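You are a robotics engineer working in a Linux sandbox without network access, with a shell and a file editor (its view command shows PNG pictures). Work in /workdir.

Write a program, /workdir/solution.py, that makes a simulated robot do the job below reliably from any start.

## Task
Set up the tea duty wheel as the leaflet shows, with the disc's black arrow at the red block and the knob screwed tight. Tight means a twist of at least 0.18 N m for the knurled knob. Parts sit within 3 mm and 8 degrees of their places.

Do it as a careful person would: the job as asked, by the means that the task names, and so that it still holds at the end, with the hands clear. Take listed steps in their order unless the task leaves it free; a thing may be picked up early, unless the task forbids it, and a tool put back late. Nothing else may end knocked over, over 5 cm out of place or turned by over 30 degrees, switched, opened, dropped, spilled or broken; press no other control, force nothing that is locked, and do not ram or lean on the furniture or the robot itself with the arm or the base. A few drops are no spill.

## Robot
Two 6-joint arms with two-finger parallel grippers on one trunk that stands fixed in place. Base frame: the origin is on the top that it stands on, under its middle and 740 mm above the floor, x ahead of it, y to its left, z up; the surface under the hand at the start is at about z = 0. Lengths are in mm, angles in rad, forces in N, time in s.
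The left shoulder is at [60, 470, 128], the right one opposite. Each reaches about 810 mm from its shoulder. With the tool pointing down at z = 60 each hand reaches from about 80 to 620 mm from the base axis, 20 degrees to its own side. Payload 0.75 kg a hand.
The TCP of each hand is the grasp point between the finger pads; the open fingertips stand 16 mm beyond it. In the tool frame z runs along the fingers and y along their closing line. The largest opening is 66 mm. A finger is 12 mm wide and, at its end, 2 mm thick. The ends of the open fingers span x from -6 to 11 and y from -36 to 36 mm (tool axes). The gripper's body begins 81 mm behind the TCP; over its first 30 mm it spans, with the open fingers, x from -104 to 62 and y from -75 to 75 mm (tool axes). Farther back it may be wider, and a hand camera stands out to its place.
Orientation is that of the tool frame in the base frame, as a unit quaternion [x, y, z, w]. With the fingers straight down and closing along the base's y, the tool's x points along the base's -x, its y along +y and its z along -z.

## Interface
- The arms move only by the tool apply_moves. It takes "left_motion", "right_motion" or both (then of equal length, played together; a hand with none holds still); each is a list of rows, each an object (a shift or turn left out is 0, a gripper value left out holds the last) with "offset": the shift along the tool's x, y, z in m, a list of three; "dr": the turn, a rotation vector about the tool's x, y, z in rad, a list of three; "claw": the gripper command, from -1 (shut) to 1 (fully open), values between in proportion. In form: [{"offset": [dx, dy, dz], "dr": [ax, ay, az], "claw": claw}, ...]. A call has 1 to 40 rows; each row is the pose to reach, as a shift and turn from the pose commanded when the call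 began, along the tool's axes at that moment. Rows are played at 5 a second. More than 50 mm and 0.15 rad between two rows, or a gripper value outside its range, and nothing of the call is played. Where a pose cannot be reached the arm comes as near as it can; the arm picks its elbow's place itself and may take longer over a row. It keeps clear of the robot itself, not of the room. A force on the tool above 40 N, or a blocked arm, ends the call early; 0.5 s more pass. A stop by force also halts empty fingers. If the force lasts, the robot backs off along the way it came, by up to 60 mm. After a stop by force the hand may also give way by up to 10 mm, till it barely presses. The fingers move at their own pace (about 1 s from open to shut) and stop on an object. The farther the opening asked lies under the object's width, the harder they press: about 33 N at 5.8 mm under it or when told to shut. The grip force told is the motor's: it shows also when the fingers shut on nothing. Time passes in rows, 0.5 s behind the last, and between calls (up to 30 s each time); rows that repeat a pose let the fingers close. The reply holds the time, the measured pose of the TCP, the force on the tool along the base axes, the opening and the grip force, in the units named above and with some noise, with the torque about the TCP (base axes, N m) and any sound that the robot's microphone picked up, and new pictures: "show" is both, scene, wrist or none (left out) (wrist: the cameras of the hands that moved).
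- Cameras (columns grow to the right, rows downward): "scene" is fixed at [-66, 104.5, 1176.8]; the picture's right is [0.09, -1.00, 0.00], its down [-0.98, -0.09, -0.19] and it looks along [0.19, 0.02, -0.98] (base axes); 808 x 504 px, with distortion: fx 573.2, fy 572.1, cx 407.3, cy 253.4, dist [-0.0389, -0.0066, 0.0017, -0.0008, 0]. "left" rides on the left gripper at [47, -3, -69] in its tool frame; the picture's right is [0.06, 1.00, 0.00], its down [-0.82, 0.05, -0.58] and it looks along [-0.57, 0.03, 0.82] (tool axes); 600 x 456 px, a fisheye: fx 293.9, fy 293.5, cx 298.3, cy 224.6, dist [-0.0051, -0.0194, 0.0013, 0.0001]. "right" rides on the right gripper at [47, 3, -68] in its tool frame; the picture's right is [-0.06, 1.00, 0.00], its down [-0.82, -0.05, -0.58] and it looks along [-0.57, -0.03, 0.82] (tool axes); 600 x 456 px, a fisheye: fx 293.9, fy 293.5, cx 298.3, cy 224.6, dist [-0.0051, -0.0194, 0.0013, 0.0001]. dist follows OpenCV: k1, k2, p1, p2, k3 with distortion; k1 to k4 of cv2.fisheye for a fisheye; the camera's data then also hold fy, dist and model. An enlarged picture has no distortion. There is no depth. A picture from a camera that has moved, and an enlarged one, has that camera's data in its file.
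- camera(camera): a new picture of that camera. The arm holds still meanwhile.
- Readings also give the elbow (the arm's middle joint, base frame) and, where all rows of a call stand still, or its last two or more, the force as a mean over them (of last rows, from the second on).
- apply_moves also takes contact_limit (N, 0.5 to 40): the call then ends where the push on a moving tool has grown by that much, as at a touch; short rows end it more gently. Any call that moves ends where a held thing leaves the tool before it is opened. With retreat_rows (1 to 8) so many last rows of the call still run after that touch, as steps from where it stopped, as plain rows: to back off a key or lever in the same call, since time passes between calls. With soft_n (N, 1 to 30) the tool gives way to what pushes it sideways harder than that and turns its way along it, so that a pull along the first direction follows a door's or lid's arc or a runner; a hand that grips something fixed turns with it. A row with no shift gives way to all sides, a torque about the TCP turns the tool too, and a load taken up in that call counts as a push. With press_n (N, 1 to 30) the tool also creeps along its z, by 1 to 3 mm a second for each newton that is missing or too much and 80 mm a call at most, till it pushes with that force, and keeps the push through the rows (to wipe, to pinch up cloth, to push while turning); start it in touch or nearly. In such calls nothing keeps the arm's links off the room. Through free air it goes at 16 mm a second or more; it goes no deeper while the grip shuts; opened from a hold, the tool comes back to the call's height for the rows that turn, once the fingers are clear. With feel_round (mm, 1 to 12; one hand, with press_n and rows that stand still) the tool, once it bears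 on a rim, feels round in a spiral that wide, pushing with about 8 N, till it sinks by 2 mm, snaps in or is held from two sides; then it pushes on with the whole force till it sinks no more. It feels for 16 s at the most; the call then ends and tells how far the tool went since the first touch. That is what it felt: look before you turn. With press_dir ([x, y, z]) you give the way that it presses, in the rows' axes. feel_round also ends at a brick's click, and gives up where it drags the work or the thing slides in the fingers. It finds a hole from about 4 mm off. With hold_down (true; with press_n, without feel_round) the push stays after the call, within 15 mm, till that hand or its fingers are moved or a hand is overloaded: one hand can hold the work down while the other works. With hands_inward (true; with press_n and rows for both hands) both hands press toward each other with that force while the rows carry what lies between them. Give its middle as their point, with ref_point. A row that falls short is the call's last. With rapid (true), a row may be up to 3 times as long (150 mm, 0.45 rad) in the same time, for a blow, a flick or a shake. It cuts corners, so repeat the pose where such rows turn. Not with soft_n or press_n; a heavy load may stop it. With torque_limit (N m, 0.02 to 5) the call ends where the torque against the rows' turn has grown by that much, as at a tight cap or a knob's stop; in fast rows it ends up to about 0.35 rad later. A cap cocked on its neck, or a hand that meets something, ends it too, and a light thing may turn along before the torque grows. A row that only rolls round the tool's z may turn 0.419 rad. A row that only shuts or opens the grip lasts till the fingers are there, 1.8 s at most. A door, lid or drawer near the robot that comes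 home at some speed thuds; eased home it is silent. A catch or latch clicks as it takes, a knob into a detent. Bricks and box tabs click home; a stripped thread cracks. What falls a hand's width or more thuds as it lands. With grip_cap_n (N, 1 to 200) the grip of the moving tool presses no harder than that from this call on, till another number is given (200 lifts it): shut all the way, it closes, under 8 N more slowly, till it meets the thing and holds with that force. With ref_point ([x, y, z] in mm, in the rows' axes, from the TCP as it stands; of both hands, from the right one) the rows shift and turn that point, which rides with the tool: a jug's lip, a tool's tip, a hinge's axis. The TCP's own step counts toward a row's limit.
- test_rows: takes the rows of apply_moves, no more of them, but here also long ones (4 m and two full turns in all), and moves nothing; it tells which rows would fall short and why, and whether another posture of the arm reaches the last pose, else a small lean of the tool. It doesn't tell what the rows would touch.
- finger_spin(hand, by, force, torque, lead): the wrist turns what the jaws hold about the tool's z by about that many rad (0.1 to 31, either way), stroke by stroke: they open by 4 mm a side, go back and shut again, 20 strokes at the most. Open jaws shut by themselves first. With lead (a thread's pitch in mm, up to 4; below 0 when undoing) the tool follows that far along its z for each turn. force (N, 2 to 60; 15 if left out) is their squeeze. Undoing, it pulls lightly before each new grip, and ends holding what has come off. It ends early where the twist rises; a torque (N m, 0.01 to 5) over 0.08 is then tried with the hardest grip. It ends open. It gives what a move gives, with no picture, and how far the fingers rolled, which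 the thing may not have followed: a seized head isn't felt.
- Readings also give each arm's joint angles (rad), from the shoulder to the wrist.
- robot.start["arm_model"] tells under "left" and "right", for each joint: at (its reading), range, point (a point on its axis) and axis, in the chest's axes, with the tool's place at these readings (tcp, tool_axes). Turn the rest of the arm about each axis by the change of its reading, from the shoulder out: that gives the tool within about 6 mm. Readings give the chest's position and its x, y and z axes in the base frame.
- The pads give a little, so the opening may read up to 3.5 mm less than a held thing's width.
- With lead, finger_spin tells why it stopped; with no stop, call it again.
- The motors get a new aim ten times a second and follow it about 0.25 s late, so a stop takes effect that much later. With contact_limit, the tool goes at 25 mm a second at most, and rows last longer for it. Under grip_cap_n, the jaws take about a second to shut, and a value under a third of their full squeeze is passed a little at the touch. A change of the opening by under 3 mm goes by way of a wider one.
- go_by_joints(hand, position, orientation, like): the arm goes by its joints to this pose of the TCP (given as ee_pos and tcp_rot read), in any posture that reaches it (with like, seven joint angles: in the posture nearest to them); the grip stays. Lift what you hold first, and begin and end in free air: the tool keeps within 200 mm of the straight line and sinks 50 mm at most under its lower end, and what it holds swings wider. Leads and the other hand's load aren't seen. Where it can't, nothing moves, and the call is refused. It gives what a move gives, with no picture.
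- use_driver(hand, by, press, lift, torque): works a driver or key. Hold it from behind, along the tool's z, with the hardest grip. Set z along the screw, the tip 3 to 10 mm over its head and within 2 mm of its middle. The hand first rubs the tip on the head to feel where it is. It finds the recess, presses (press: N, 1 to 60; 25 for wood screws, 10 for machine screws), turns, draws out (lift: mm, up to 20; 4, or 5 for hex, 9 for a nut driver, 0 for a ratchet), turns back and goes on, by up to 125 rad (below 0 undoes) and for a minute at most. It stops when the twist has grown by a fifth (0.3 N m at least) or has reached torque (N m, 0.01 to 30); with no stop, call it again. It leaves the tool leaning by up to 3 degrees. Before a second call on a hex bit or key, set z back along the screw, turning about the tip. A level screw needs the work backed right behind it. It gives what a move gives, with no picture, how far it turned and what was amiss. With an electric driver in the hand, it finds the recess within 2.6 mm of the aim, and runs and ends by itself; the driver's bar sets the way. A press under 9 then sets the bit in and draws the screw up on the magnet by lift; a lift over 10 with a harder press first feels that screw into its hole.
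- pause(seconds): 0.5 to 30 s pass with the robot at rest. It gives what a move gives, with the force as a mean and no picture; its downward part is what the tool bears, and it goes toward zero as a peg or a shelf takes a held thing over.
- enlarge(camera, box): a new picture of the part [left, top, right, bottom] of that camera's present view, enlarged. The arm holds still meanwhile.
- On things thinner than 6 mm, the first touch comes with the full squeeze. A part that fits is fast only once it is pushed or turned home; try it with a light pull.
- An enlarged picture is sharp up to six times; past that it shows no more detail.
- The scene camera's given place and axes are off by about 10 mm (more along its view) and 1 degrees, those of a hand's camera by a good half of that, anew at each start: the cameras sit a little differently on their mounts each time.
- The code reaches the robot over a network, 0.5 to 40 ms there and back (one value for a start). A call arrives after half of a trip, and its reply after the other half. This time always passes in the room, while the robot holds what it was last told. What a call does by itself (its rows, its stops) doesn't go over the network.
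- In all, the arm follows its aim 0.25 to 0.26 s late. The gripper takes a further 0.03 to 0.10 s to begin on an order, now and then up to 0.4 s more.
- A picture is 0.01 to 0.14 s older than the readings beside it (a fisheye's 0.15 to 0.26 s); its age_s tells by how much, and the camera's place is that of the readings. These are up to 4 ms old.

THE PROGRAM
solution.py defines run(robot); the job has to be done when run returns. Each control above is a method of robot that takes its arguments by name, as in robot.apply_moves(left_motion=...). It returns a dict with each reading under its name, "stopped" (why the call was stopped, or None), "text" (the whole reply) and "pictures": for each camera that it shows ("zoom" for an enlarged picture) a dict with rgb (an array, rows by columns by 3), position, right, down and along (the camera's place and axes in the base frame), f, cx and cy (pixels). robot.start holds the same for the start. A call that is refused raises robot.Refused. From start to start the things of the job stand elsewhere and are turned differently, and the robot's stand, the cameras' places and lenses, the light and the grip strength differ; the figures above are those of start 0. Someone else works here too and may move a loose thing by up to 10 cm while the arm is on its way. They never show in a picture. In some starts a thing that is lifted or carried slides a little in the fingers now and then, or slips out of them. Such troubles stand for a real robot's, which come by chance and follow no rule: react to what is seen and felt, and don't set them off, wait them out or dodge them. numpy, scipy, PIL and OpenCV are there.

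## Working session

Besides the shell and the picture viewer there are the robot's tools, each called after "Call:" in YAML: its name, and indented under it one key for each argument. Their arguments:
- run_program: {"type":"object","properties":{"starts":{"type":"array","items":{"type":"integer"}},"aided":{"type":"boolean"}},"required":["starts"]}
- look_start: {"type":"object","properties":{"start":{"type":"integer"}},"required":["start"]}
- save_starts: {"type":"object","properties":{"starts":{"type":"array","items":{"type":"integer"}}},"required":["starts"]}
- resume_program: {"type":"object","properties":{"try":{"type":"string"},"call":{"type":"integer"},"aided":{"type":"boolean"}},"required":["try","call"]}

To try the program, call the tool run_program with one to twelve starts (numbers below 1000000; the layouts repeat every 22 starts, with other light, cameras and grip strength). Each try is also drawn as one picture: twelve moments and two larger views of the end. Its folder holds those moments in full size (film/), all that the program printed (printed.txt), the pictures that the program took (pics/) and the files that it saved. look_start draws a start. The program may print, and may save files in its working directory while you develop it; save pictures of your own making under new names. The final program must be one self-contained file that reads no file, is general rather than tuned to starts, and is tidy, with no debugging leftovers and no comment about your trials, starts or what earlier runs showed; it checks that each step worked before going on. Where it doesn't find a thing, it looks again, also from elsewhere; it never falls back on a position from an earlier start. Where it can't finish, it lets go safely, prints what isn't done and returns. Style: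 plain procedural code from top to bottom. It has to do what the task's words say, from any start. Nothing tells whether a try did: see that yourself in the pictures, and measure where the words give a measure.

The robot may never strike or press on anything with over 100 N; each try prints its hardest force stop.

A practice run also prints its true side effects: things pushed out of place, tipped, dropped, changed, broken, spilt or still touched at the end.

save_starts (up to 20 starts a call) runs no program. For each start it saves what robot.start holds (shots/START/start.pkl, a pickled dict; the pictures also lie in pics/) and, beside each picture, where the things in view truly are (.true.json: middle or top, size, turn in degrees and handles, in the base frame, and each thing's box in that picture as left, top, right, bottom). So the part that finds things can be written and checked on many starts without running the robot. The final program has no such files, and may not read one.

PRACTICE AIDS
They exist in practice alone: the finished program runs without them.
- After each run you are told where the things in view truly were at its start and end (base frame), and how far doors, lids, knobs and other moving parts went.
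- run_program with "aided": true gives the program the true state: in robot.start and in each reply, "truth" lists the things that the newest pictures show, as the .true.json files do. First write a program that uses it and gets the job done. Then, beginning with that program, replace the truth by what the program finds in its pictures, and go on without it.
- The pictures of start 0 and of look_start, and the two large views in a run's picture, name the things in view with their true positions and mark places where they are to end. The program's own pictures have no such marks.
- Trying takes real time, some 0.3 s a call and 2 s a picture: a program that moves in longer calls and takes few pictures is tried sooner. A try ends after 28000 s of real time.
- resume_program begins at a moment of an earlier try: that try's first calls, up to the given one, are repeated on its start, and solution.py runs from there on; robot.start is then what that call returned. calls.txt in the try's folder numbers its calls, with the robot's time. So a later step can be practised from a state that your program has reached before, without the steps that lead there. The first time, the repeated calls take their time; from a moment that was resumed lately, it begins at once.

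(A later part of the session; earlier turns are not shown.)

```bash
cd /workdir; cut -c1-135 runs/028*/dbg.txt | sed -e 's/\[2[01]\..*$//' | tail -92
```

```text
[35]   base [200.24  26.38  26.01] -173.07 0.19 share 0.99 235
[38]   touch [ 0.05  0.15  0.15  0.16  0.01 -3.89]
[39]   roll 4.00 False q 1.39 [198.11  27.13  89.54] 23.90 twist 0.01 
[40]   touch [ 0.23  0.   -0.    0.01  0.09  2.09]
[42]   roll -3.99 False q -2.60 [198.52  27.62  89.85] 35.70 twist -0.03 [0.0, [-0.14, 0.02, -0.03], [0.9, 2.4, 0.7]] []
[45]   base [200.48  27.1   26.  ] -173.02 0.16 share 0.99 237
[48]   touch [ 0.05  0.15  0.    0.53  0.09 -3.89]
[49]   roll 4.00 False q 1.40 [198.01  27.52  90.34] 23.90 twist 0.05 
[50]   touch [ 0.   -0.    0.11  0.   -0.    0.61]
[52]   roll -4.00 False q -2.60 [198.51  27.02  87.76] 35.70 twist -0.01 [0.1, [-0.15, 0.06, -0.01], [1.4, 2.5, 2.1]] []
[55]   base [200.37  27.53  26.13] -173.18 0.21 share 0.98 240
[58]   touch [-0.05  0.1   0.    0.03 -0.   -4.  ]
[59]   roll 4.00 False q 1.39 [198.71  27.33  89.91] 23.90 twist 0.02 
[60]   touch [-0.    0.    0.   -0.   -0.1   0.25]
[62]   roll -3.99 False q -2.59 [199.5   26.82  90.72] 36.10 twist 0.02 [0.1, [-0.05, -0.05, 0.02], [0.8, 5.4, -0.5]] []
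[65]   base [200.24  26.9   26.04] -172.88 0.17 share 0.99 240
[68]   touch [ 0.15 -0.05  0.15  0.14 -0.02 -3.9 ]
[69]   roll 4.00 False q 1.40 [199.69  27.64  88.15] 24.70 twist 0.03 
[70]   touch [-0.   -0.    0.   -0.01 -0.01  1.22]
[72]   roll -4.01 False q -2.60 [199.68  25.64  85.3 ] 36.90 twist -0.01 [0.1, [0.19, 0.01, -0.01], [-2.3, -7.0, -0.5]] []
[75]   base [200.35  27.32  26.09] -172.76 0.19 share 0.99 244
[78]   touch [-0.1   0.21 -0.1  -0.04 -0.06 -3.89]
[79]   roll 4.00 False q 1.40 [200.01  26.64  87.5 ] 24.70 twist 0.00 
[80]   touch [ 0.   -0.    0.    0.1  -0.21  0.96]
[82]   roll -4.00 False q -2.60 [199.82  25.62  88.41] 36.90 twist -0.03 [0.0, [0.09, 0.05, -0.03], [1.5, 9.1, -1.5]] []
[85]   base [200.27  26.45  26.1 ] -173.02 0.19 share 0.98 243
[88]   touch [-0.    0.    0.   -0.   -0.01 -3.9 ]
[89]   roll 4.00 False q 1.39 [199.48  26.95  87.14] 23.90 twist -0.03 
[90]   touch [-0.12  0.35 -0.   -0.09  0.    0.64]
[92]   roll -3.99 False q -2.60 [200.07  25.55  84.06] 36.10 twist -0.02 [0.1, [-0.17, 0.09, -0.02], [0.4, 2.3, 1.6]] []
[95]   base [200.65  26.84  25.83] -173.04 0.18 share 0.99 237
[98]   touch [ 0.05  0.15  0.    0.08 -0.07 -3.99]
[99]   roll 4.00 False q 1.40 [198.01  27.34  84.94] 23.90 twist 0.05 
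[100]   touch [ 0.11  0.    0.   -0.   -0.11  2.03]
[102]   roll -4.00 False q -2.59 [197.52  27.53  86.55] 35.70 twist -0.04 [0.0, [-0.01, 0.03, -0.04], [-1.3, -4.6, 0.2]] []
[105]   base [200.41  27.44  25.98] -173.02 0.15 share 0.99 228
[108]   touch [ 0.05  0.41  0.51  1.29  0.04 -2.37]
[109]   roll 4.00 False q 1.41 [198.11  28.04  84.75] 23.90 twist -0.01 
[110]   touch [-0.   -0.    0.12  0.   -0.    1.44]
[112]   roll -4.01 False q -2.59 [197.51  25.73  83.99] 36.10 twist 0.06 [0.1, [-0.05, 0.01, 0.06], [-1.3, -1.9, 0.1]] []
[115]   base [200.6   27.71  26.24] -173.12 0.17 share 0.99 233
[118]   touch [ 0.   -0.   -0.    0.1   0.06 -4.  ]
[119]   roll 4.00 False q 1.39 [199.6   28.14  86.04] 25.10 twist -0.03 
[120]   touch [-0.11 -0.    0.   -0.    0.   -0.64]
[122]   roll -3.99 False q -2.60 [200.61  27.53  81.35] 36.90 twist -0.01 [0.1, [-0.16, 0.12, -0.01], [-0.1, 0.8, 1.3]] []
[125]   base [200.7   27.76  26.24] -173.08 0.14 share 0.99 234
[128]   touch [-0.    0.   -0.    0.01 -0.01 -4.  ]
[129] STOPPED apply_moves stopped in row 6 (right hand): the torque grew by the amount asked; the commanded pose is now the measured on
[129]   roll 4.00 True q -2.04 [200.6   28.13  85.81] 24.30 twist -0.03 
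[130]   roll 0.10 False q -1.97 [200.7   28.13  85.82] 24.30 twist 0.21 
[131]   roll 0.10 False q -1.87 [201.6   28.33  86.02] 24.70 twist 0.22 
[132]   roll 0.10 False q -1.77 [202.7   28.23  86.01] 25.10 twist 0.13 
[133]   roll 0.10 False q -1.68 [203.79  27.53  86.02] 24.30 twist 0.22 
[134]   roll 0.10 False q -1.56 [204.68  26.93  85.82] 23.90 twist 0.12 
[135]   roll 0.10 False q -1.46 [205.57  26.13  85.62] 23.60 twist 0.12 
[136]   roll 0.10 False q -1.36 [206.76  25.33  85.53] 23.20 twist 0.15 
[137] TIGHTEN 0.18 ({'base': 97.0, 'knob': -132.0, 'washer': -5.0, 'disc': -84.0}, [202.0, 28.0, 43.0])
[138]   touch [-0.   -0.    0.    0.09  0.17 -1.04]
[140]   roll -1.23 False q -2.60 [206.16  26.23  93.08] 35.00 twist 0.01 [0.2, [-0.18, 0.12, 0.01], [3.4, 11.4, 2.1]] []
[143]   base [200.62  27.09  26.  ] -173.10 0.18 share 0.99 250
[146]   touch [ 0.   -0.   -0.    0.03 -0.02 -4.  ]
[147]   roll 0.10 False q -2.54 [199.01  26.23  87.8 ] 24.30 twist 0.29 
[148]   roll 0.10 False q -2.43 [198.81  26.33  87.6 ] 24.70 twist 0.21 
[149]   roll 0.10 False q -2.32 [198.71  26.63  87.09] 25.10 twist 0.14 
[150]   roll 0.10 False q -2.22 [198.21  26.63  86.7 ] 25.10 twist 0.11 
[151]   roll 0.10 False q -2.11 [198.01  26.73  86.61] 24.70 twist 0.04 
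[152]   roll 0.10 False q -2.01 [197.51  26.83  86.51] 24.30 twist 0.10 
[153]   roll 0.10 False q -1.93 [197.12  26.93  86.31] 23.90 twist 0.27 
[154] TIGHTEN 0.25 ({'base': 97.0, 'knob': -134.0, 'washer': -6.0, 'disc': -85.0}, [202.0, 28.0, 43.0])
[155]   touch [-0.    0.   -0.    0.03 -0.12 -1.96]
[157]   roll -0.67 False q -2.59 [197.03  26.64  83.63] 36.10 twist -0.02 [0.2, [-0.11, 0.0, -0.02], [0.9, -0.3, 1.9]] []
[160]   base [200.53  27.38  26.03] -173.09 0.19 share 0.99 238
[163]   touch [ 0.1   0.05 -0.    0.07 -0.08 -3.99]
[164]   roll 0.10 False q -2.53 [199.2   26.34  84.33] 23.90 twist 0.29 
[165]   roll 0.10 False q -2.42 [198.8   26.54  83.93] 24.70 twist 0.22 
[166]   roll 0.10 False q -2.31 [198.41  26.54  83.54] 25.10 twist 0.13 
[167]   roll 0.10 False q -2.20 [198.3   26.54  82.94] 25.10 twist 0.08 
[168]   roll 0.10 False q -2.10 [197.81  26.64  82.74] 24.70 twist 0.01 
[169]   roll 0.10 False q -1.99 [197.51  27.14  82.63] 24.30 twist -0.05 
[170]   roll 0.10 False q -1.92 [197.02  27.34  82.53] 23.90 twist 0.18 
[171] TIGHTEN 0.25 ({'base': 97.0, 'knob': -135.0, 'washer': -6.0, 'disc': -85.0}, [202.0, 28.0, 43.0])
[172]   touch [0.   0.   0.   0.   0.01 1.68]
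[174] SCREWED True
[180]   base [200.26  27.33  26.06] -173.19 0.18 share 0.96 303
[186]   base [200.23  27.19  25.93] -173.18 0.09 share 0.94 294
[186] inspect knob [ 1.53 -0.25  0.    0.24  0.09  0.49] share 0.88 158
[192]   base [200.22  27.29  25.88] -173.16 0.12 share 0.94 268
[198]   base [200.58  27.12  25.85] -173.23 0.10 share 0.96 277
[198] inspect disc [-0.26 -0.04 -2.3   0.34 -0.19 -1.35] share 0.84 228
[198] INSTALLED knob True 9.09
[198] CHECKPOINT knob
[198] True
```

```bash
cd /workdir; ./mk; rm -rf /tmp/src_029; cp -r src /tmp/src_029
```

```text
(no output)
```

Call:
run_program:
  starts: [110,112,113,115,117,118,119,123,125,126,127,128]

```text
start 110: the program ran to its end; ended at 1450 s after 927 calls; force stops 0; side effects: none; picture: runs/029_start110/film.png
truly, at the start (base frame, mm): wheel base middle [215.0, 20.0, 43.0], turned -90.0 degrees; red name block middle [264.0, 181.0, 23.0], turned -3.0 degrees; yellow name block middle [150.0, 270.0, 23.0], turned -102.0 degrees; green name block middle [254.0, 244.0, 23.0], turned -48.0 degrees; blue name block middle [76.0, 215.0, 15.0], turned -99.0 degrees; purple name block middle [267.0, 358.0, 23.0], turned 21.0 degrees; orange name block middle [75.0, 310.0, 13.0], turned -80.0 degrees; black spacer middle [152.0, -336.0, 15.0], turned 64.0 degrees; duty disc middle [235.0, -195.0, 19.0], turned 25.0 degrees; pink washer middle [46.0, -96.0, 5.0], turned -94.0 degrees; knurled knob middle [36.0, -250.0, 9.0], turned 178.0 degrees; teal work board middle [270.0, 20.0, 5.0], turned -90.0 degrees; tea duty wheel leaflet middle [543.0, 420.0, 133.0], turned -90.0 degrees
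truly, at the end (base frame, mm): wheel base middle [208.0, 8.0, 43.0], turned -90.0 degrees; red name block middle [129.0, 8.0, 30.0], turned -90.0 degrees; yellow name block middle [169.0, -60.0, 30.0], turned -29.0 degrees; green name block middle [248.0, -60.0, 30.0], turned 30.0 degrees; blue name block middle [287.0, 9.0, 30.0], turned 90.0 degrees; purple name block middle [248.0, 76.0, 30.0], turned 150.0 degrees; orange name block middle [169.0, 77.0, 30.0], turned -150.0 degrees; duty disc middle [208.0, 8.0, 45.0], turned -92.0 degrees; pink washer middle [208.0, 8.0, 58.0], turned -145.0 degrees; knurled knob middle [208.0, 8.0, 71.0], turned 102.0 degrees; tea duty wheel leaflet middle [543.0, 420.0, 133.0], turned -90.0 degrees
The wheel is set up.
calls 927 wall 2366 cpu 157

start 112: the program ran to its end; ended at 1267 s after 825 calls; force stops 0; side effects: none; picture: runs/029_start112/film.png
truly, at the start (base frame, mm): wheel base middle [215.0, 20.0, 43.0], turned -90.0 degrees; red name block middle [230.0, 185.0, 23.0], turned -82.0 degrees; yellow name block middle [180.0, 255.0, 23.0], turned 89.0 degrees; green name block middle [303.0, 209.0, 23.0], turned 38.0 degrees; blue name block middle [132.0, 170.0, 23.0], turned 75.0 degrees; purple name block middle [320.0, 386.0, 23.0], turned 29.0 degrees; orange name block middle [156.0, 335.0, 23.0], turned -80.0 degrees; black spacer middle [10.0, -169.0, 5.0], turned -142.0 degrees; duty disc middle [250.0, -210.0, 19.0], turned 131.0 degrees; pink washer middle [64.0, -89.0, 5.0], turned 170.0 degrees; knurled knob middle [142.0, -323.0, 19.0], turned 93.0 degrees; teal work board middle [270.0, 20.0, 5.0], turned -90.0 degrees; tea duty wheel leaflet middle [543.0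, 420.0, 133.0], turned -90.0 degrees
truly, at the end (base frame, mm): wheel base middle [215.0, 20.0, 43.0], turned -90.0 degrees; red name block middle [136.0, 21.0, 30.0], turned -90.0 degrees; yellow name block middle [176.0, -48.0, 30.0], turned -30.0 degrees; green name block middle [255.0, -49.0, 30.0], turned 30.0 degrees; blue name block middle [294.0, 21.0, 30.0], turned 89.0 degrees; purple name block middle [254.0, 89.0, 30.0], turned 150.0 degrees; orange name block middle [176.0, 89.0, 30.0], turned -149.0 degrees; duty disc middle [216.0, 20.0, 45.0], turned -92.0 degrees; pink washer middle [216.0, 20.0, 58.0], turned 137.0 degrees; knurled knob middle [215.0, 20.0, 71.0], turned 75.0 degrees; tea duty wheel leaflet middle [543.0, 420.0, 133.0], turned -90.0 degrees
The wheel is set up.
calls 825 wall 1912 cpu 116

start 113: the program ran to its end; ended at 1386 s after 1067 calls; force stops 0; side effects: none; picture: runs/029_start113/film.png
truly, at the start (base frame, mm): wheel base middle [202.0, 27.0, 43.0], turned 97.0 degrees; red name block middle [230.0, 185.0, 23.0], turned -82.0 degrees; yellow name block middle [174.0, 275.0, 23.0], turned -136.0 degrees; green name block middle [284.0, 212.0, 23.0], turned 76.0 degrees; blue name block middle [150.0, 185.0, 23.0], turned -95.0 degrees; purple name block middle [313.0, 301.0, 23.0], turned -131.0 degrees; orange name block middle [177.0, 385.0, 23.0], turned 113.0 degrees; black spacer middle [-15.0, -148.0, 5.0], turned 154.0 degrees; duty disc middle [254.0, -184.0, 19.0], turned 66.0 degrees; pink washer middle [18.0, -75.0, 5.0], turned -124.0 degrees; knurled knob middle [185.0, -309.0, 19.0], turned -103.0 degrees; teal work board middle [270.0, 20.0, 5.0], turned -90.0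 degrees; tea duty wheel leaflet middle [543.0, 420.0, 133.0], turned -90.0 degrees
truly, at the end (base frame, mm): wheel base middle [203.0, 29.0, 43.0], turned 97.0 degrees; red name block middle [125.0, 21.0, 30.0], turned -83.0 degrees; yellow name block middle [172.0, -43.0, 30.0], turned -23.0 degrees; green name block middle [250.0, -33.0, 30.0], turned 36.0 degrees; blue name block middle [282.0, 38.0, 30.0], turned 97.0 degrees; purple name block middle [234.0, 102.0, 30.0], turned 157.0 degrees; orange name block middle [156.0, 93.0, 30.0], turned -143.0 degrees; duty disc middle [203.0, 29.0, 45.0], turned -86.0 degrees; pink washer middle [203.0, 29.0, 58.0], turned 9.0 degrees; knurled knob middle [203.0, 29.0, 71.0], turned -120.0 degrees; tea duty wheel leaflet middle [543.0, 420.0, 133.0], turned -90.0 degrees
The wheel is set up.
calls 1067 wall 2315 cpu 151

start 115: the program ran to its end; ended at 1610 s after 1161 calls; force stops 0; side effects: none; picture: runs/029_start115/film.png
truly, at the start (base frame, mm): wheel base middle [215.0, 20.0, 43.0], turned -90.0 degrees; red name block middle [175.0, 281.0, 23.0], turned 9.0 degrees; yellow name block middle [71.0, 318.0, 13.0], turned -146.0 degrees; green name block middle [245.0, 324.0, 23.0], turned 174.0 degrees; blue name block middle [80.0, 244.0, 17.0], turned 164.0 degrees; purple name block middle [272.0, 408.0, 13.0], turned -4.0 degrees; orange name block middle [150.0, 353.0, 23.0], turned -80.0 degrees; black spacer middle [1.0, -124.0, 5.0], turned 66.0 degrees; duty disc middle [165.0, -169.0, 19.0], turned -176.0 degrees; pink washer middle [266.0, -301.0, 15.0], turned -87.0 degrees; knurled knob middle [68.0, -233.0, 9.0], turned -110.0 degrees; tea duty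 wheel leaflet middle [543.0, 420.0, 133.0], turned -90.0 degrees
truly, at the end (base frame, mm): wheel base middle [210.0, 10.0, 43.0], turned -91.0 degrees; red name block middle [132.0, 11.0, 30.0], turned -90.0 degrees; yellow name block middle [170.0, -58.0, 30.0], turned -30.0 degrees; green name block middle [249.0, -58.0, 30.0], turned 29.0 degrees; blue name block middle [290.0, 9.0, 30.0], turned 89.0 degrees; purple name block middle [251.0, 78.0, 30.0], turned 149.0 degrees; orange name block middle [172.0, 79.0, 30.0], turned -151.0 degrees; duty disc middle [210.0, 11.0, 45.0], turned -93.0 degrees; pink washer middle [210.0, 10.0, 58.0], turned -92.0 degrees; knurled knob middle [210.0, 10.0, 71.0], turned -160.0 degrees; tea duty wheel leaflet middle [543.0, 420.0, 133.0], turned -90.0 degrees
knob: the right arm stopped: stopped in row 6 (right hand): the held thing left the tool; the commanded pose is now the measured one
The wheel is set up.
calls 1161 wall 2503 cpu 167

start 117: the program ran to its end; ended at 1348 s after 1090 calls; force stops 0; side effects: none; picture: runs/029_start117/film.png
truly, at the start (base frame, mm): wheel base middle [202.0, -17.0, 43.0], turned 2.0 degrees; red name block middle [244.0, 168.0, 23.0], turned -138.0 degrees; yellow name block middle [212.0, 267.0, 23.0], turned -128.0 degrees; green name block middle [319.0, 274.0, 23.0], turned 110.0 degrees; blue name block middle [172.0, 203.0, 23.0], turned -176.0 degrees; purple name block middle [309.0, 366.0, 23.0], turned 1.0 degrees; orange name block middle [180.0, 403.0, 19.0], turned -128.0 degrees; black spacer middle [33.0, -168.0, 5.0], turned 109.0 degrees; duty disc middle [255.0, -227.0, 19.0], turned -74.0 degrees; pink washer middle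 [117.0, -170.0, 15.0], turned 16.0 degrees; teal work board middle [270.0, 20.0, 5.0], turned -90.0 degrees; tea duty wheel leaflet middle [543.0, 420.0, 133.0], turned -90.0 degrees
truly, at the end (base frame, mm): wheel base middle [203.0, -14.0, 43.0], turned 2.0 degrees; red name block middle [133.0, 23.0, 30.0], turned -117.0 degrees; yellow name block middle [136.0, -56.0, 30.0], turned -58.0 degrees; green name block middle [205.0, -94.0, 30.0], turned 2.0 degrees; blue name block middle [272.0, -51.0, 30.0], turned 62.0 degrees; purple name block middle [269.0, 27.0, 30.0], turned 122.0 degrees; orange name block middle [200.0, 64.0, 30.0], turned -178.0 degrees; duty disc middle [203.0, -15.0, 45.0], turned -120.0 degrees; pink washer middle [203.0, -15.0, 58.0], turned -11.0 degrees; knurled knob middle [203.0, -14.0, 71.0], turned -83.0 degrees; tea duty wheel leaflet middle [543.0, 420.0, 133.0], turned -90.0 degrees
The wheel is set up.
calls 1090 wall 2164 cpu 144

start 118: the program ran to its end; ended at 1506 s after 1325 calls; force stops 0; side effects: none; picture: runs/029_start118/film.png
truly, at the start (base frame, mm): wheel base middle [215.0, 20.0, 43.0], turned -90.0 degrees; red name block middle [213.0, 209.0, 23.0], turned 175.0 degrees; yellow name block middle [150.0, 270.0, 23.0], turned -102.0 degrees; green name block middle [230.0, 270.0, 23.0], turned -75.0 degrees; blue name block middle [85.0, 196.0, 19.0], turned -48.0 degrees; purple name block middle [170.0, 359.0, 23.0], turned -35.0 degrees; orange name block middle [58.0, 287.0, 13.0], turned 24.0 degrees; black spacer middle [21.0, -310.0, 5.0], turned 80.0 degrees; duty disc middle [235.0, -195.0, 19.0], turned 25.0 degrees; pink washer middle [-30.0, -78.0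, 5.0], turned -162.0 degrees; knurled knob middle [124.0, -347.0, 19.0], turned -104.0 degrees; teal work board middle [270.0, 20.0, 5.0], turned -90.0 degrees; tea duty wheel leaflet middle [543.0, 420.0, 133.0], turned -90.0 degrees
truly, at the end (base frame, mm): wheel base middle [215.0, 19.0, 43.0], turned -91.0 degrees; red name block middle [136.0, 20.0, 30.0], turned -92.0 degrees; yellow name block middle [174.0, -49.0, 30.0], turned -31.0 degrees; green name block middle [253.0, -52.0, 30.0], turned 29.0 degrees; blue name block middle [295.0, 16.0, 30.0], turned 89.0 degrees; purple name block middle [256.0, 85.0, 30.0], turned 148.0 degrees; orange name block middle [178.0, 88.0, 30.0], turned -152.0 degrees; duty disc middle [215.0, 19.0, 45.0], turned -95.0 degrees; pink washer middle [216.0, 18.0, 58.0], turned -166.0 degrees; knurled knob middle [215.0, 19.0, 71.0], turned -140.0 degrees; tea duty wheel leaflet middle [543.0, 420.0, 133.0], turned -90.0 degrees
washer: the hand does not get there
The wheel is set up.
calls 1325 wall 2568 cpu 206

start 119: the program ran to its end; ended at 1401 s after 1247 calls; force stops 0; side effects: none; picture: runs/029_start119/film.png
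truly, at the start (base frame, mm): wheel base middle [190.0, -18.0, 43.0], turned -90.0 degrees; red name block middle [176.0, 132.0, 23.0], turned 79.0 degrees; yellow name block middle [137.0, 209.0, 23.0], turned 169.0 degrees; green name block middle [275.0, 194.0, 23.0], turned -32.0 degrees; blue name block middle [125.0, 147.0, 23.0], turned -95.0 degrees; purple name block middle [240.0, 317.0, 23.0], turned -61.0 degrees; orange name block middle [106.0, 345.0, 23.0], turned 148.0 degrees; black spacer middle [-33.0, 166.0, 5.0], turned -12.0 degrees; duty disc middle [243.0, -292.0, 19.0], turned 90.0 degrees; pink washer middle [100.0, -313.0, 15.0], turned -66.0 degrees; knurled knob middle [116.0, -358.0, 19.0], turned 159.0 degrees; teal work board middle [245.0, -18.0, 5.0], turned -90.0 degrees; tea duty wheel leaflet middle [543.0, 420.0, 133.0], turned -90.0 degrees
truly, at the end (base frame, mm): wheel base middle [192.0, -15.0, 43.0], turned -90.0 degrees; red name block middle [113.0, -16.0, 30.0], turned -90.0 degrees; yellow name block middle [153.0, -84.0, 30.0], turned -30.0 degrees; green name block middle [232.0, -83.0, 30.0], turned 30.0 degrees; blue name block middle [271.0, -14.0, 30.0], turned 89.0 degrees; purple name block middle [232.0, 54.0, 30.0], turned 149.0 degrees; orange name block middle [152.0, 54.0, 30.0], turned -150.0 degrees; black spacer middle [192.0, -15.0, 31.0], turned 31.0 degrees; duty disc middle [192.0, -15.0, 45.0], turned -92.0 degrees; pink washer middle [192.0, -16.0, 58.0], turned -93.0 degrees; knurled knob middle [192.0, -15.0, 71.0], turned 72.0 degrees; tea duty wheel leaflet middle [543.0, 420.0, 133.0], turned -90.0 degrees
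The wheel is set up.
calls 1247 wall 2387 cpu 175

start 123: the program ran to its end; ended at 1476 s after 1368 calls; force stops 0; side effects: none; picture: runs/029_start123/film.png
truly, at the start (base frame, mm): wheel base middle [203.0, 35.0, 43.0], turned -90.0 degrees; red name block middle [241.0, 184.0, 23.0], turned 75.0 degrees; yellow name block middle [169.0, 284.0, 23.0], turned 103.0 degrees; green name block middle [321.0, 320.0, 23.0], turned 0.0 degrees; blue name block middle [121.0, 194.0, 23.0], turned 126.0 degrees; purple name block middle [191.0, 399.0, 23.0], turned -88.0 degrees; orange name block middle [90.0, 351.0, 23.0], turned 33.0 degrees; black spacer middle [102.0, -287.0, 15.0], turned 62.0 degrees; duty disc middle [254.0, -168.0, 19.0], turned -127.0 degrees; pink washer middle [141.0, -375.0, 5.0], turned -79.0 degrees; knurled knob middle [196.0, -306.0, 19.0], turned -84.0 degrees; tea duty wheel leaflet middle [543.0, 420.0, 133.0], turned -90.0 degrees; teal work board middle [258.0, 35.0, 5.0], turned -90.0 degrees
truly, at the end (base frame, mm): wheel base middle [199.0, 32.0, 43.0], turned -93.0 degrees; red name block middle [120.0, 35.0, 30.0], turned -93.0 degrees; yellow name block middle [157.0, -35.0, 30.0], turned -33.0 degrees; green name block middle [235.0, -38.0, 30.0], turned 27.0 degrees; blue name block middle [279.0, 28.0, 30.0], turned 87.0 degrees; purple name block middle [242.0, 99.0, 30.0], turned 147.0 degrees; orange name block middle [164.0, 102.0, 30.0], turned -153.0 degrees; duty disc middle [199.0, 32.0, 45.0], turned -94.0 degrees; pink washer middle [199.0, 32.0, 58.0], turned -82.0 degrees; knurled knob middle [199.0, 32.0, 71.0], turned -109.0 degrees; tea duty wheel leaflet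 middle [543.0, 420.0, 133.0], turned -90.0 degrees
knob: the right wrist stopped: stopped in row 5 (right hand): the held thing left the tool; the commanded pose is now the measured one
The wheel is set up.
calls 1368 wall 2539 cpu 192

start 125: the program ran to its end; ended at 1503 s after 976 calls; force stops 0; side effects: none; picture: runs/029_start125/film.png
truly, at the start (base frame, mm): wheel base middle [215.0, 20.0, 43.0], turned -90.0 degrees; red name block middle [230.0, 185.0, 23.0], turned -82.0 degrees; yellow name block middle [129.0, 244.0, 23.0], turned -138.0 degrees; green name block middle [269.0, 293.0, 23.0], turned 127.0 degrees; blue name block middle [52.0, 212.0, 13.0], turned -149.0 degrees; purple name block middle [166.0, 313.0, 23.0], turned 8.0 degrees; orange name block middle [67.0, 316.0, 13.0], turned -79.0 degrees; black spacer middle [19.0, -163.0, 5.0], turned -154.0 degrees; duty disc middle [226.0, -243.0, 19.0], turned 77.0 degrees; pink washer middle [161.0, -344.0, 15.0], turned -168.0 degrees; knurled knob middle [65.0, -322.0, 9.0], turned 53.0 degrees; teal work board middle [270.0, 20.0, 5.0], turned -90.0 degrees; tea duty wheel leaflet middle [543.0, 420.0, 133.0], turned -90.0 degrees
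truly, at the end (base frame, mm): wheel base middle [215.0, 20.0, 43.0], turned -90.0 degrees; red name block middle [136.0, 19.0, 30.0], turned -89.0 degrees; yellow name block middle [175.0, -48.0, 30.0], turned -29.0 degrees; green name block middle [254.0, -48.0, 30.0], turned 30.0 degrees; blue name block middle [293.0, 20.0, 30.0], turned 90.0 degrees; purple name block middle [254.0, 89.0, 30.0], turned 150.0 degrees; orange name block middle [175.0, 88.0, 30.0], turned -149.0 degrees; black spacer middle [214.0, 19.0, 31.0], turned 176.0 degrees; duty disc middle [215.0, 20.0, 45.0], turned -91.0 degrees; pink washer middle [214.0, 19.0, 58.0], turned -178.0 degrees; knurled knob middle [215.0, 20.0, 71.0], turned -10.0 degrees; tea duty wheel leaflet middle [543.0, 420.0, 133.0], turned -90.0 degrees
The wheel is set up.
calls 976 wall 2224 cpu 146

start 126: the program ran to its end; ended at 1297 s after 882 calls; force stops 0; side effects: none; picture: runs/029_start126/film.png
truly, at the start (base frame, mm): wheel base middle [215.0, 20.0, 43.0], turned -90.0 degrees; red name block middle [230.0, 185.0, 23.0], turned -82.0 degrees; yellow name block middle [53.0, 273.0, 13.0], turned -2.0 degrees; green name block middle [230.0, 270.0, 23.0], turned -75.0 degrees; blue name block middle [121.0, 174.0, 23.0], turned 1.0 degrees; purple name block middle [234.0, 402.0, 18.0], turned -18.0 degrees; orange name block middle [145.0, 315.0, 23.0], turned -27.0 degrees; black spacer middle [67.0, -293.0, 5.0], turned 89.0 degrees; duty disc middle [241.0, -224.0, 19.0], turned 102.0 degrees; pink washer middle [101.0, -211.0, 15.0], turned 23.0 degrees; knurled knob middle [211.0, -333.0, 19.0], turned 51.0 degrees; teal work board middle [270.0,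 20.0, 5.0], turned -90.0 degrees; tea duty wheel leaflet middle [543.0, 420.0, 133.0], turned -90.0 degrees
truly, at the end (base frame, mm): wheel base middle [216.0, 22.0, 43.0], turned -90.0 degrees; red name block middle [138.0, 23.0, 30.0], turned -90.0 degrees; yellow name block middle [176.0, -46.0, 30.0], turned -30.0 degrees; green name block middle [255.0, -46.0, 30.0], turned 30.0 degrees; blue name block middle [295.0, 22.0, 30.0], turned 89.0 degrees; purple name block middle [256.0, 90.0, 30.0], turned 150.0 degrees; orange name block middle [177.0, 91.0, 30.0], turned -150.0 degrees; duty disc middle [216.0, 23.0, 45.0], turned -93.0 degrees; pink washer middle [216.0, 22.0, 58.0], turned -40.0 degrees; knurled knob middle [216.0, 22.0, 71.0], turned 53.0 degrees; tea duty wheel leaflet middle [543.0, 420.0, 133.0], turned -90.0 degrees
knob: the arrow cannot be made out
knob: the arrow cannot be made out
The wheel is set up.
calls 882 wall 2095 cpu 122

start 127: the program ran to its end; ended at 1327 s after 899 calls; force stops 0; side effects: none; picture: runs/029_start127/film.png
truly, at the start (base frame, mm): wheel base middle [215.0, 20.0, 43.0], turned -90.0 degrees; red name block middle [231.0, 172.0, 23.0], turned 28.0 degrees; yellow name block middle [139.0, 241.0, 23.0], turned 176.0 degrees; green name block middle [230.0, 270.0, 23.0], turned -75.0 degrees; blue name block middle [44.0, 216.0, 13.0], turned 136.0 degrees; purple name block middle [334.0, 295.0, 23.0], turned 134.0 degrees; orange name block middle [188.0, 366.0, 23.0], turned -117.0 degrees; black spacer middle [241.0, -319.0, 15.0], turned -173.0 degrees; duty disc middle [235.0, -195.0, 19.0], turned 25.0 degrees; pink washer middle [128.0, -159.0, 15.0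], turned -13.0 degrees; knurled knob middle [36.0, -251.0, 9.0], turned 112.0 degrees; teal work board middle [270.0, 20.0, 5.0], turned -90.0 degrees; tea duty wheel leaflet middle [543.0, 420.0, 133.0], turned -90.0 degrees
truly, at the end (base frame, mm): wheel base middle [215.0, 19.0, 43.0], turned -90.0 degrees; red name block middle [135.0, 19.0, 30.0], turned -90.0 degrees; yellow name block middle [176.0, -49.0, 30.0], turned -30.0 degrees; green name block middle [255.0, -49.0, 30.0], turned 30.0 degrees; blue name block middle [293.0, 20.0, 30.0], turned 90.0 degrees; purple name block middle [254.0, 88.0, 30.0], turned 150.0 degrees; orange name block middle [175.0, 87.0, 30.0], turned -150.0 degrees; duty disc middle [215.0, 19.0, 45.0], turned -92.0 degrees; pink washer middle [215.0, 19.0, 58.0], turned -35.0 degrees; knurled knob middle [215.0, 19.0, 71.0], turned 52.0 degrees; tea duty wheel leaflet middle [543.0, 420.0, 133.0], turned -90.0 degrees
The wheel is set up.
calls 899 wall 2088 cpu 146

start 128: the program ran to its end; ended at 1384 s after 925 calls; force stops 0; side effects: none; picture: runs/029_start128/film.png
truly, at the start (base frame, mm): wheel base middle [215.0, 20.0, 43.0], turned -90.0 degrees; red name block middle [261.0, 233.0, 23.0], turned 170.0 degrees; yellow name block middle [162.0, 281.0, 23.0], turned 168.0 degrees; green name block middle [306.0, 280.0, 23.0], turned -179.0 degrees; blue name block middle [163.0, 169.0, 23.0], turned 169.0 degrees; purple name block middle [303.0, 387.0, 23.0], turned -88.0 degrees; orange name block middle [150.0, 353.0, 23.0], turned -80.0 degrees; black spacer middle [134.0, -339.0, 15.0], turned 120.0 degrees; duty disc middle [235.0, -195.0, 19.0], turned 25.0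 degrees; pink washer middle [47.0, -121.0, 5.0], turned -36.0 degrees; knurled knob middle [36.0, -266.0, 9.0], turned -29.0 degrees; tea duty wheel leaflet middle [543.0, 420.0, 133.0], turned -90.0 degrees; teal work board middle [270.0, 20.0, 5.0], turned -90.0 degrees
truly, at the end (base frame, mm): wheel base middle [215.0, 20.0, 43.0], turned -92.0 degrees; red name block middle [135.0, 24.0, 30.0], turned -92.0 degrees; yellow name block middle [173.0, -46.0, 30.0], turned -32.0 degrees; green name block middle [252.0, -49.0, 30.0], turned 28.0 degrees; blue name block middle [293.0, 18.0, 30.0], turned 88.0 degrees; purple name block middle [256.0, 87.0, 30.0], turned 148.0 degrees; orange name block middle [177.0, 89.0, 30.0], turned -152.0 degrees; black spacer middle [214.0, 20.0, 31.0], turned 107.0 degrees; duty disc middle [215.0, 20.0, 45.0], turned -94.0 degrees; pink washer middle [215.0, 20.0, 58.0], turned -68.0 degrees; knurled knob middle [215.0, 20.0, 71.0], turned -97.0 degrees; tea duty wheel leaflet middle [543.0, 420.0, 133.0], turned -90.0 degrees
spacer: it is no longer where it was
The wheel is set up.
calls 925 wall 2206 cpu 145
```

```bash
cd /workdir; for s in 110 115; do echo == $s; grep -E "  base|INSTALLED|PRINT|STOPPED|picked|released" runs/029_start$s/dbg.txt | awk '{ if ($2=="base") {k=int($3+0) ; s=$0; sub(/share.*/,"",s); if (n++%1==0) print substr(s,1,52)} else print substr($0,1,70)}' | paste - - - | cut -c1-190; done
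```

```text
== 110
[154] INSTALLED first look True 46.47	[176] picked 29.00	[183]   base [216.58  19.67  26.44] -179.66 0.07 
[194] released	[200]   base [216.61  20.22  26.3 ] -179.56 0.06 	[206]   base [216.43  19.64  25.59] -179.62 0.09 
[206] INSTALLED green True 6.33	[225] picked 29.00	[233]   base [216.25  19.92  26.07] -179.62 0.04 
[243] released	[249]   base [216.04  19.77  26.05] -179.46 0.03 	[255]   base [215.91  20.07  25.86] -179.64 0.07 
[255] INSTALLED yellow True 13.54	[274] picked 29.00	[282]   base [216.48  19.79  26.39] -179.63 0.04 
[293] released	[299]   base [216.36  19.24  26.54] -179.43 0.14 	[305]   base [215.88  19.5   25.94] -179.69 0.03 
[305] INSTALLED red True 5.89	[324] picked 29.10	[331]   base [216.38  19.82  26.21] -179.67 0.03 
[341] released	[347]   base [216.3   19.29  26.78] -179.53 0.03 	[353]   base [216.5   19.79  26.36] -179.55 0.06 
[353] INSTALLED orange True 4.88	[374] picked 29.10	[383]   base [215.85  19.72  26.64] 179.82 0.07 
[394] released	[400]   base [216.61  19.38  26.44] -179.52 0.05 	[406]   base [217.15  19.48  26.08] -179.53 0.04 
[406] INSTALLED purple True 9.76	[430] picked 24.10	[440] released
[461] picked 29.00	[471] released	[490] picked 29.00
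[497]   base [216.59  19.47  26.08] -179.40 0.03 	[508] released	[514]   base [216.72  19.63  25.18] -179.80 0.06 
[520]   base [216.46  19.71  25.89] -179.69 0.04 	[520] INSTALLED blue True 29.38	[542] picked 30.80
[550]   base [216.31  19.82  25.63] -179.65 0.05 	[562] released	[568]   base [216.66  19.73  25.85] -179.62 0.09 
[574]   base [216.71  19.34  25.51] -179.75 0.09 	[574] INSTALLED spacer True 6.23	[587]   base [216.55  19.63  25.48] -179.72 0.06 
[598] picked 34.80	[616] released	[622]   base [216.67  19.77  26.03] -179.61 0.06 
[628]   base [216.86  20.11  25.89] -179.84 0.06 	[628] INSTALLED disc True 8.09	[648] picked 22.60
[655]   base [216.56  19.71  25.76] 180.00 0.06 	[667] released	[673]   base [216.6   19.78  25.67] -179.85 0.03 
[679]   base [216.71  19.95  25.62] -179.53 0.06 	[679] INSTALLED washer True 5.49	[699] picked 24.10
[707]   base [216.66  20.23  25.84] -179.92 0.04 	[718] released	[724]   base [216.69  20.2   25.99] -179.62 0.02 
[730]   base [216.76  19.81  25.74] -179.76 0.03 	[736]   base [216.51  20.11  25.74] -179.84 0.05 	[742]   base [216.4   19.82  25.77] -179.43 0.05 
[753]   base [216.78  20.02  25.76] -179.93 0.02 	[763]   base [216.48  20.15  25.75] -179.94 0.04 	[773]   base [216.7   20.13  25.88] -179.84 0.02 
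[783]   base [216.8   20.27  26.  ] -179.91 0.02 	[793]   base [216.64  20.19  25.7 ] -179.99 0.04 	[803]   base [216.7   20.11  25.57] -179.89 0.02 
[813]   base [216.35  17.82  25.63] 179.74 0.01 	[823]   base [215.9   18.2   25.73] 179.80 0.04 	[833]   base [215.56  16.32  25.58] 179.89 0.04 
[843]   base [215.49  16.45  25.69] 179.84 0.03 	[847] STOPPED apply_moves stopped in row 7 (right hand): the torque gr	[860]   base [210.16   9.31  25.45] -179.88 0.18 
[876]   base [210.03   9.    25.62] -179.79 0.05 	[907]   base [209.73   8.16  25.67] -179.73 0.09 	[913]   base [209.97   7.83  25.75] -179.64 0.09 
[919]   base [209.86   8.1   25.43] -179.53 0.07 	[925]   base [210.06   8.08  25.09] -179.75 0.05 	[925] INSTALLED knob True 20.62
[927] PRINT The wheel is set up.		
== 115
[154] INSTALLED first look True 43.07	[238] picked 28.90	[246]   base [215.95  22.06  25.83] 179.94 0.10 
[256] released	[262]   base [215.74  22.01  26.21] 179.96 0.04 	[268]   base [216.1   22.47  26.21] 179.98 0.06 
[268] INSTALLED green True 26.99	[403] picked 28.90	[412] released
[431] picked 28.90	[438]   base [215.45  22.18  26.27] -180.00 0.07 	[449] released
[455]   base [215.81  22.18  26.57] -179.97 0.18 	[461]   base [215.77  21.63  26.37] 179.90 0.07 	[461] INSTALLED yellow True 26.86
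[480] picked 28.90	[488]   base [215.85  22.41  26.55] -179.92 0.14 	[499] released
[505]   base [215.46  22.32  26.27] -179.91 0.15 	[511]   base [215.56  21.96  25.92] 179.95 0.00 	[511] INSTALLED red True 10.61
[532] picked 28.90	[539]   base [215.38  22.12  26.2 ] 179.80 0.05 	[550] released
[556]   base [215.4   22.17  26.18] -179.96 0.09 	[562]   base [215.56  22.6   26.31] -179.84 0.01 	[562] INSTALLED orange True 5.06
[581] picked 28.90	[590]   base [215.34  22.5   26.26] 179.85 0.04 	[601] released
[607]   base [215.26  22.4   26.29] 179.98 0.04 	[613]   base [215.57  22.49  26.34] 179.88 0.03 	[613] INSTALLED purple True 4.07
[632] picked 28.90	[642]   base [215.21  22.42  26.16] 179.74 0.03 	[668] released
[674]   base [216.12  21.7   25.48] 179.86 0.12 	[680]   base [216.12  22.53  25.83] 179.88 0.02 	[680] INSTALLED blue True 5.80
[715] picked 31.10	[725]   base [215.52  22.58  25.91] 179.91 0.09 	[736] released
[742]   base [215.86  21.84  25.44] 179.85 0.14 	[748]   base [215.49  22.36  25.91] 179.79 0.04 	[748] INSTALLED spacer True 9.42
[761]   base [215.76  22.21  25.66] 179.76 0.18 	[771] picked 34.80	[788] released
[794]   base [215.84  22.59  25.81] 179.80 0.16 	[800]   base [215.5   22.19  25.89] 179.85 0.08 	[800] INSTALLED disc True 7.22
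[820] picked 22.90	[828]   base [215.79  22.55  26.02] -180.00 0.06 	[839] released
[845]   base [215.46  22.47  25.83] 179.87 0.08 	[851]   base [215.78  22.61  25.95] 179.83 0.15 	[851] INSTALLED washer True 5.88
[870] picked 25.20	[878]   base [215.91  22.14  25.37] 179.98 0.11 	[889] released
[895]   base [215.83  22.35  25.8 ] 179.77 0.12 	[901]   base [215.35  22.05  25.52] 179.90 0.09 	[907]   base [215.66  22.31  25.54] 179.84 0.10 
[913]   base [216.    21.9   25.78] 179.94 0.15 	[922]   base [216.    22.37  25.64] 179.73 0.17 	[932]   base [216.09  22.33  25.74] 179.69 0.20 
[942]   base [216.04  22.1   25.58] 179.88 0.20 	[952]   base [215.89  22.04  25.57] 179.79 0.19 	[962]   base [216.01  22.25  25.6 ] 179.76 0.16 
[972]   base [216.31  21.31  25.88] 179.59 0.15 	[982]   base [216.12  21.92  25.71] 179.61 0.16 	[992]   base [215.44  20.46  25.47] 179.69 0.19 
[1002]   base [215.92  21.19  25.75] 179.62 0.17 	[1012]   base [216.09  21.15  25.67] 179.65 0.15 	[1016] STOPPED apply_moves stopped in row 7 (right hand): the torque g
[1029]   base [213.08  17.39  25.53] -179.67 0.12 	[1040] STOPPED apply_moves stopped in row 6 (right hand): the held thi	[1040] PRINT knob: the right arm stopped: stopped in row 6 (right ha
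[1048]   base [211.36  15.18  25.69] 179.46 0.18 	[1054]   base [211.09  15.21  25.72] 179.51 0.10 	[1060]   base [211.36  15.3   25.81] 179.52 0.07 
[1066]   base [211.11  15.47  25.96] 179.27 0.08 	[1077]   base [211.73  15.14  25.6 ] 179.33 0.14 	[1081] STOPPED apply_moves stopped in row 4 (right hand): the torque g
[1094]   base [211.33  14.08  25.38] 179.62 0.18 	[1110]   base [211.07  13.07  25.6 ] 179.21 0.17 	[1141]   base [210.75  12.61  25.7 ] 179.31 0.16 
[1147]   base [211.16  12.41  25.79] 179.28 0.15 	[1153]   base [211.06  12.38  25.57] 179.30 0.12 	[1159]   base [210.79  12.52  25.63] 179.26 0.14 
[1159] INSTALLED knob True 20.85	[1161] PRINT The wheel is set up.	
```

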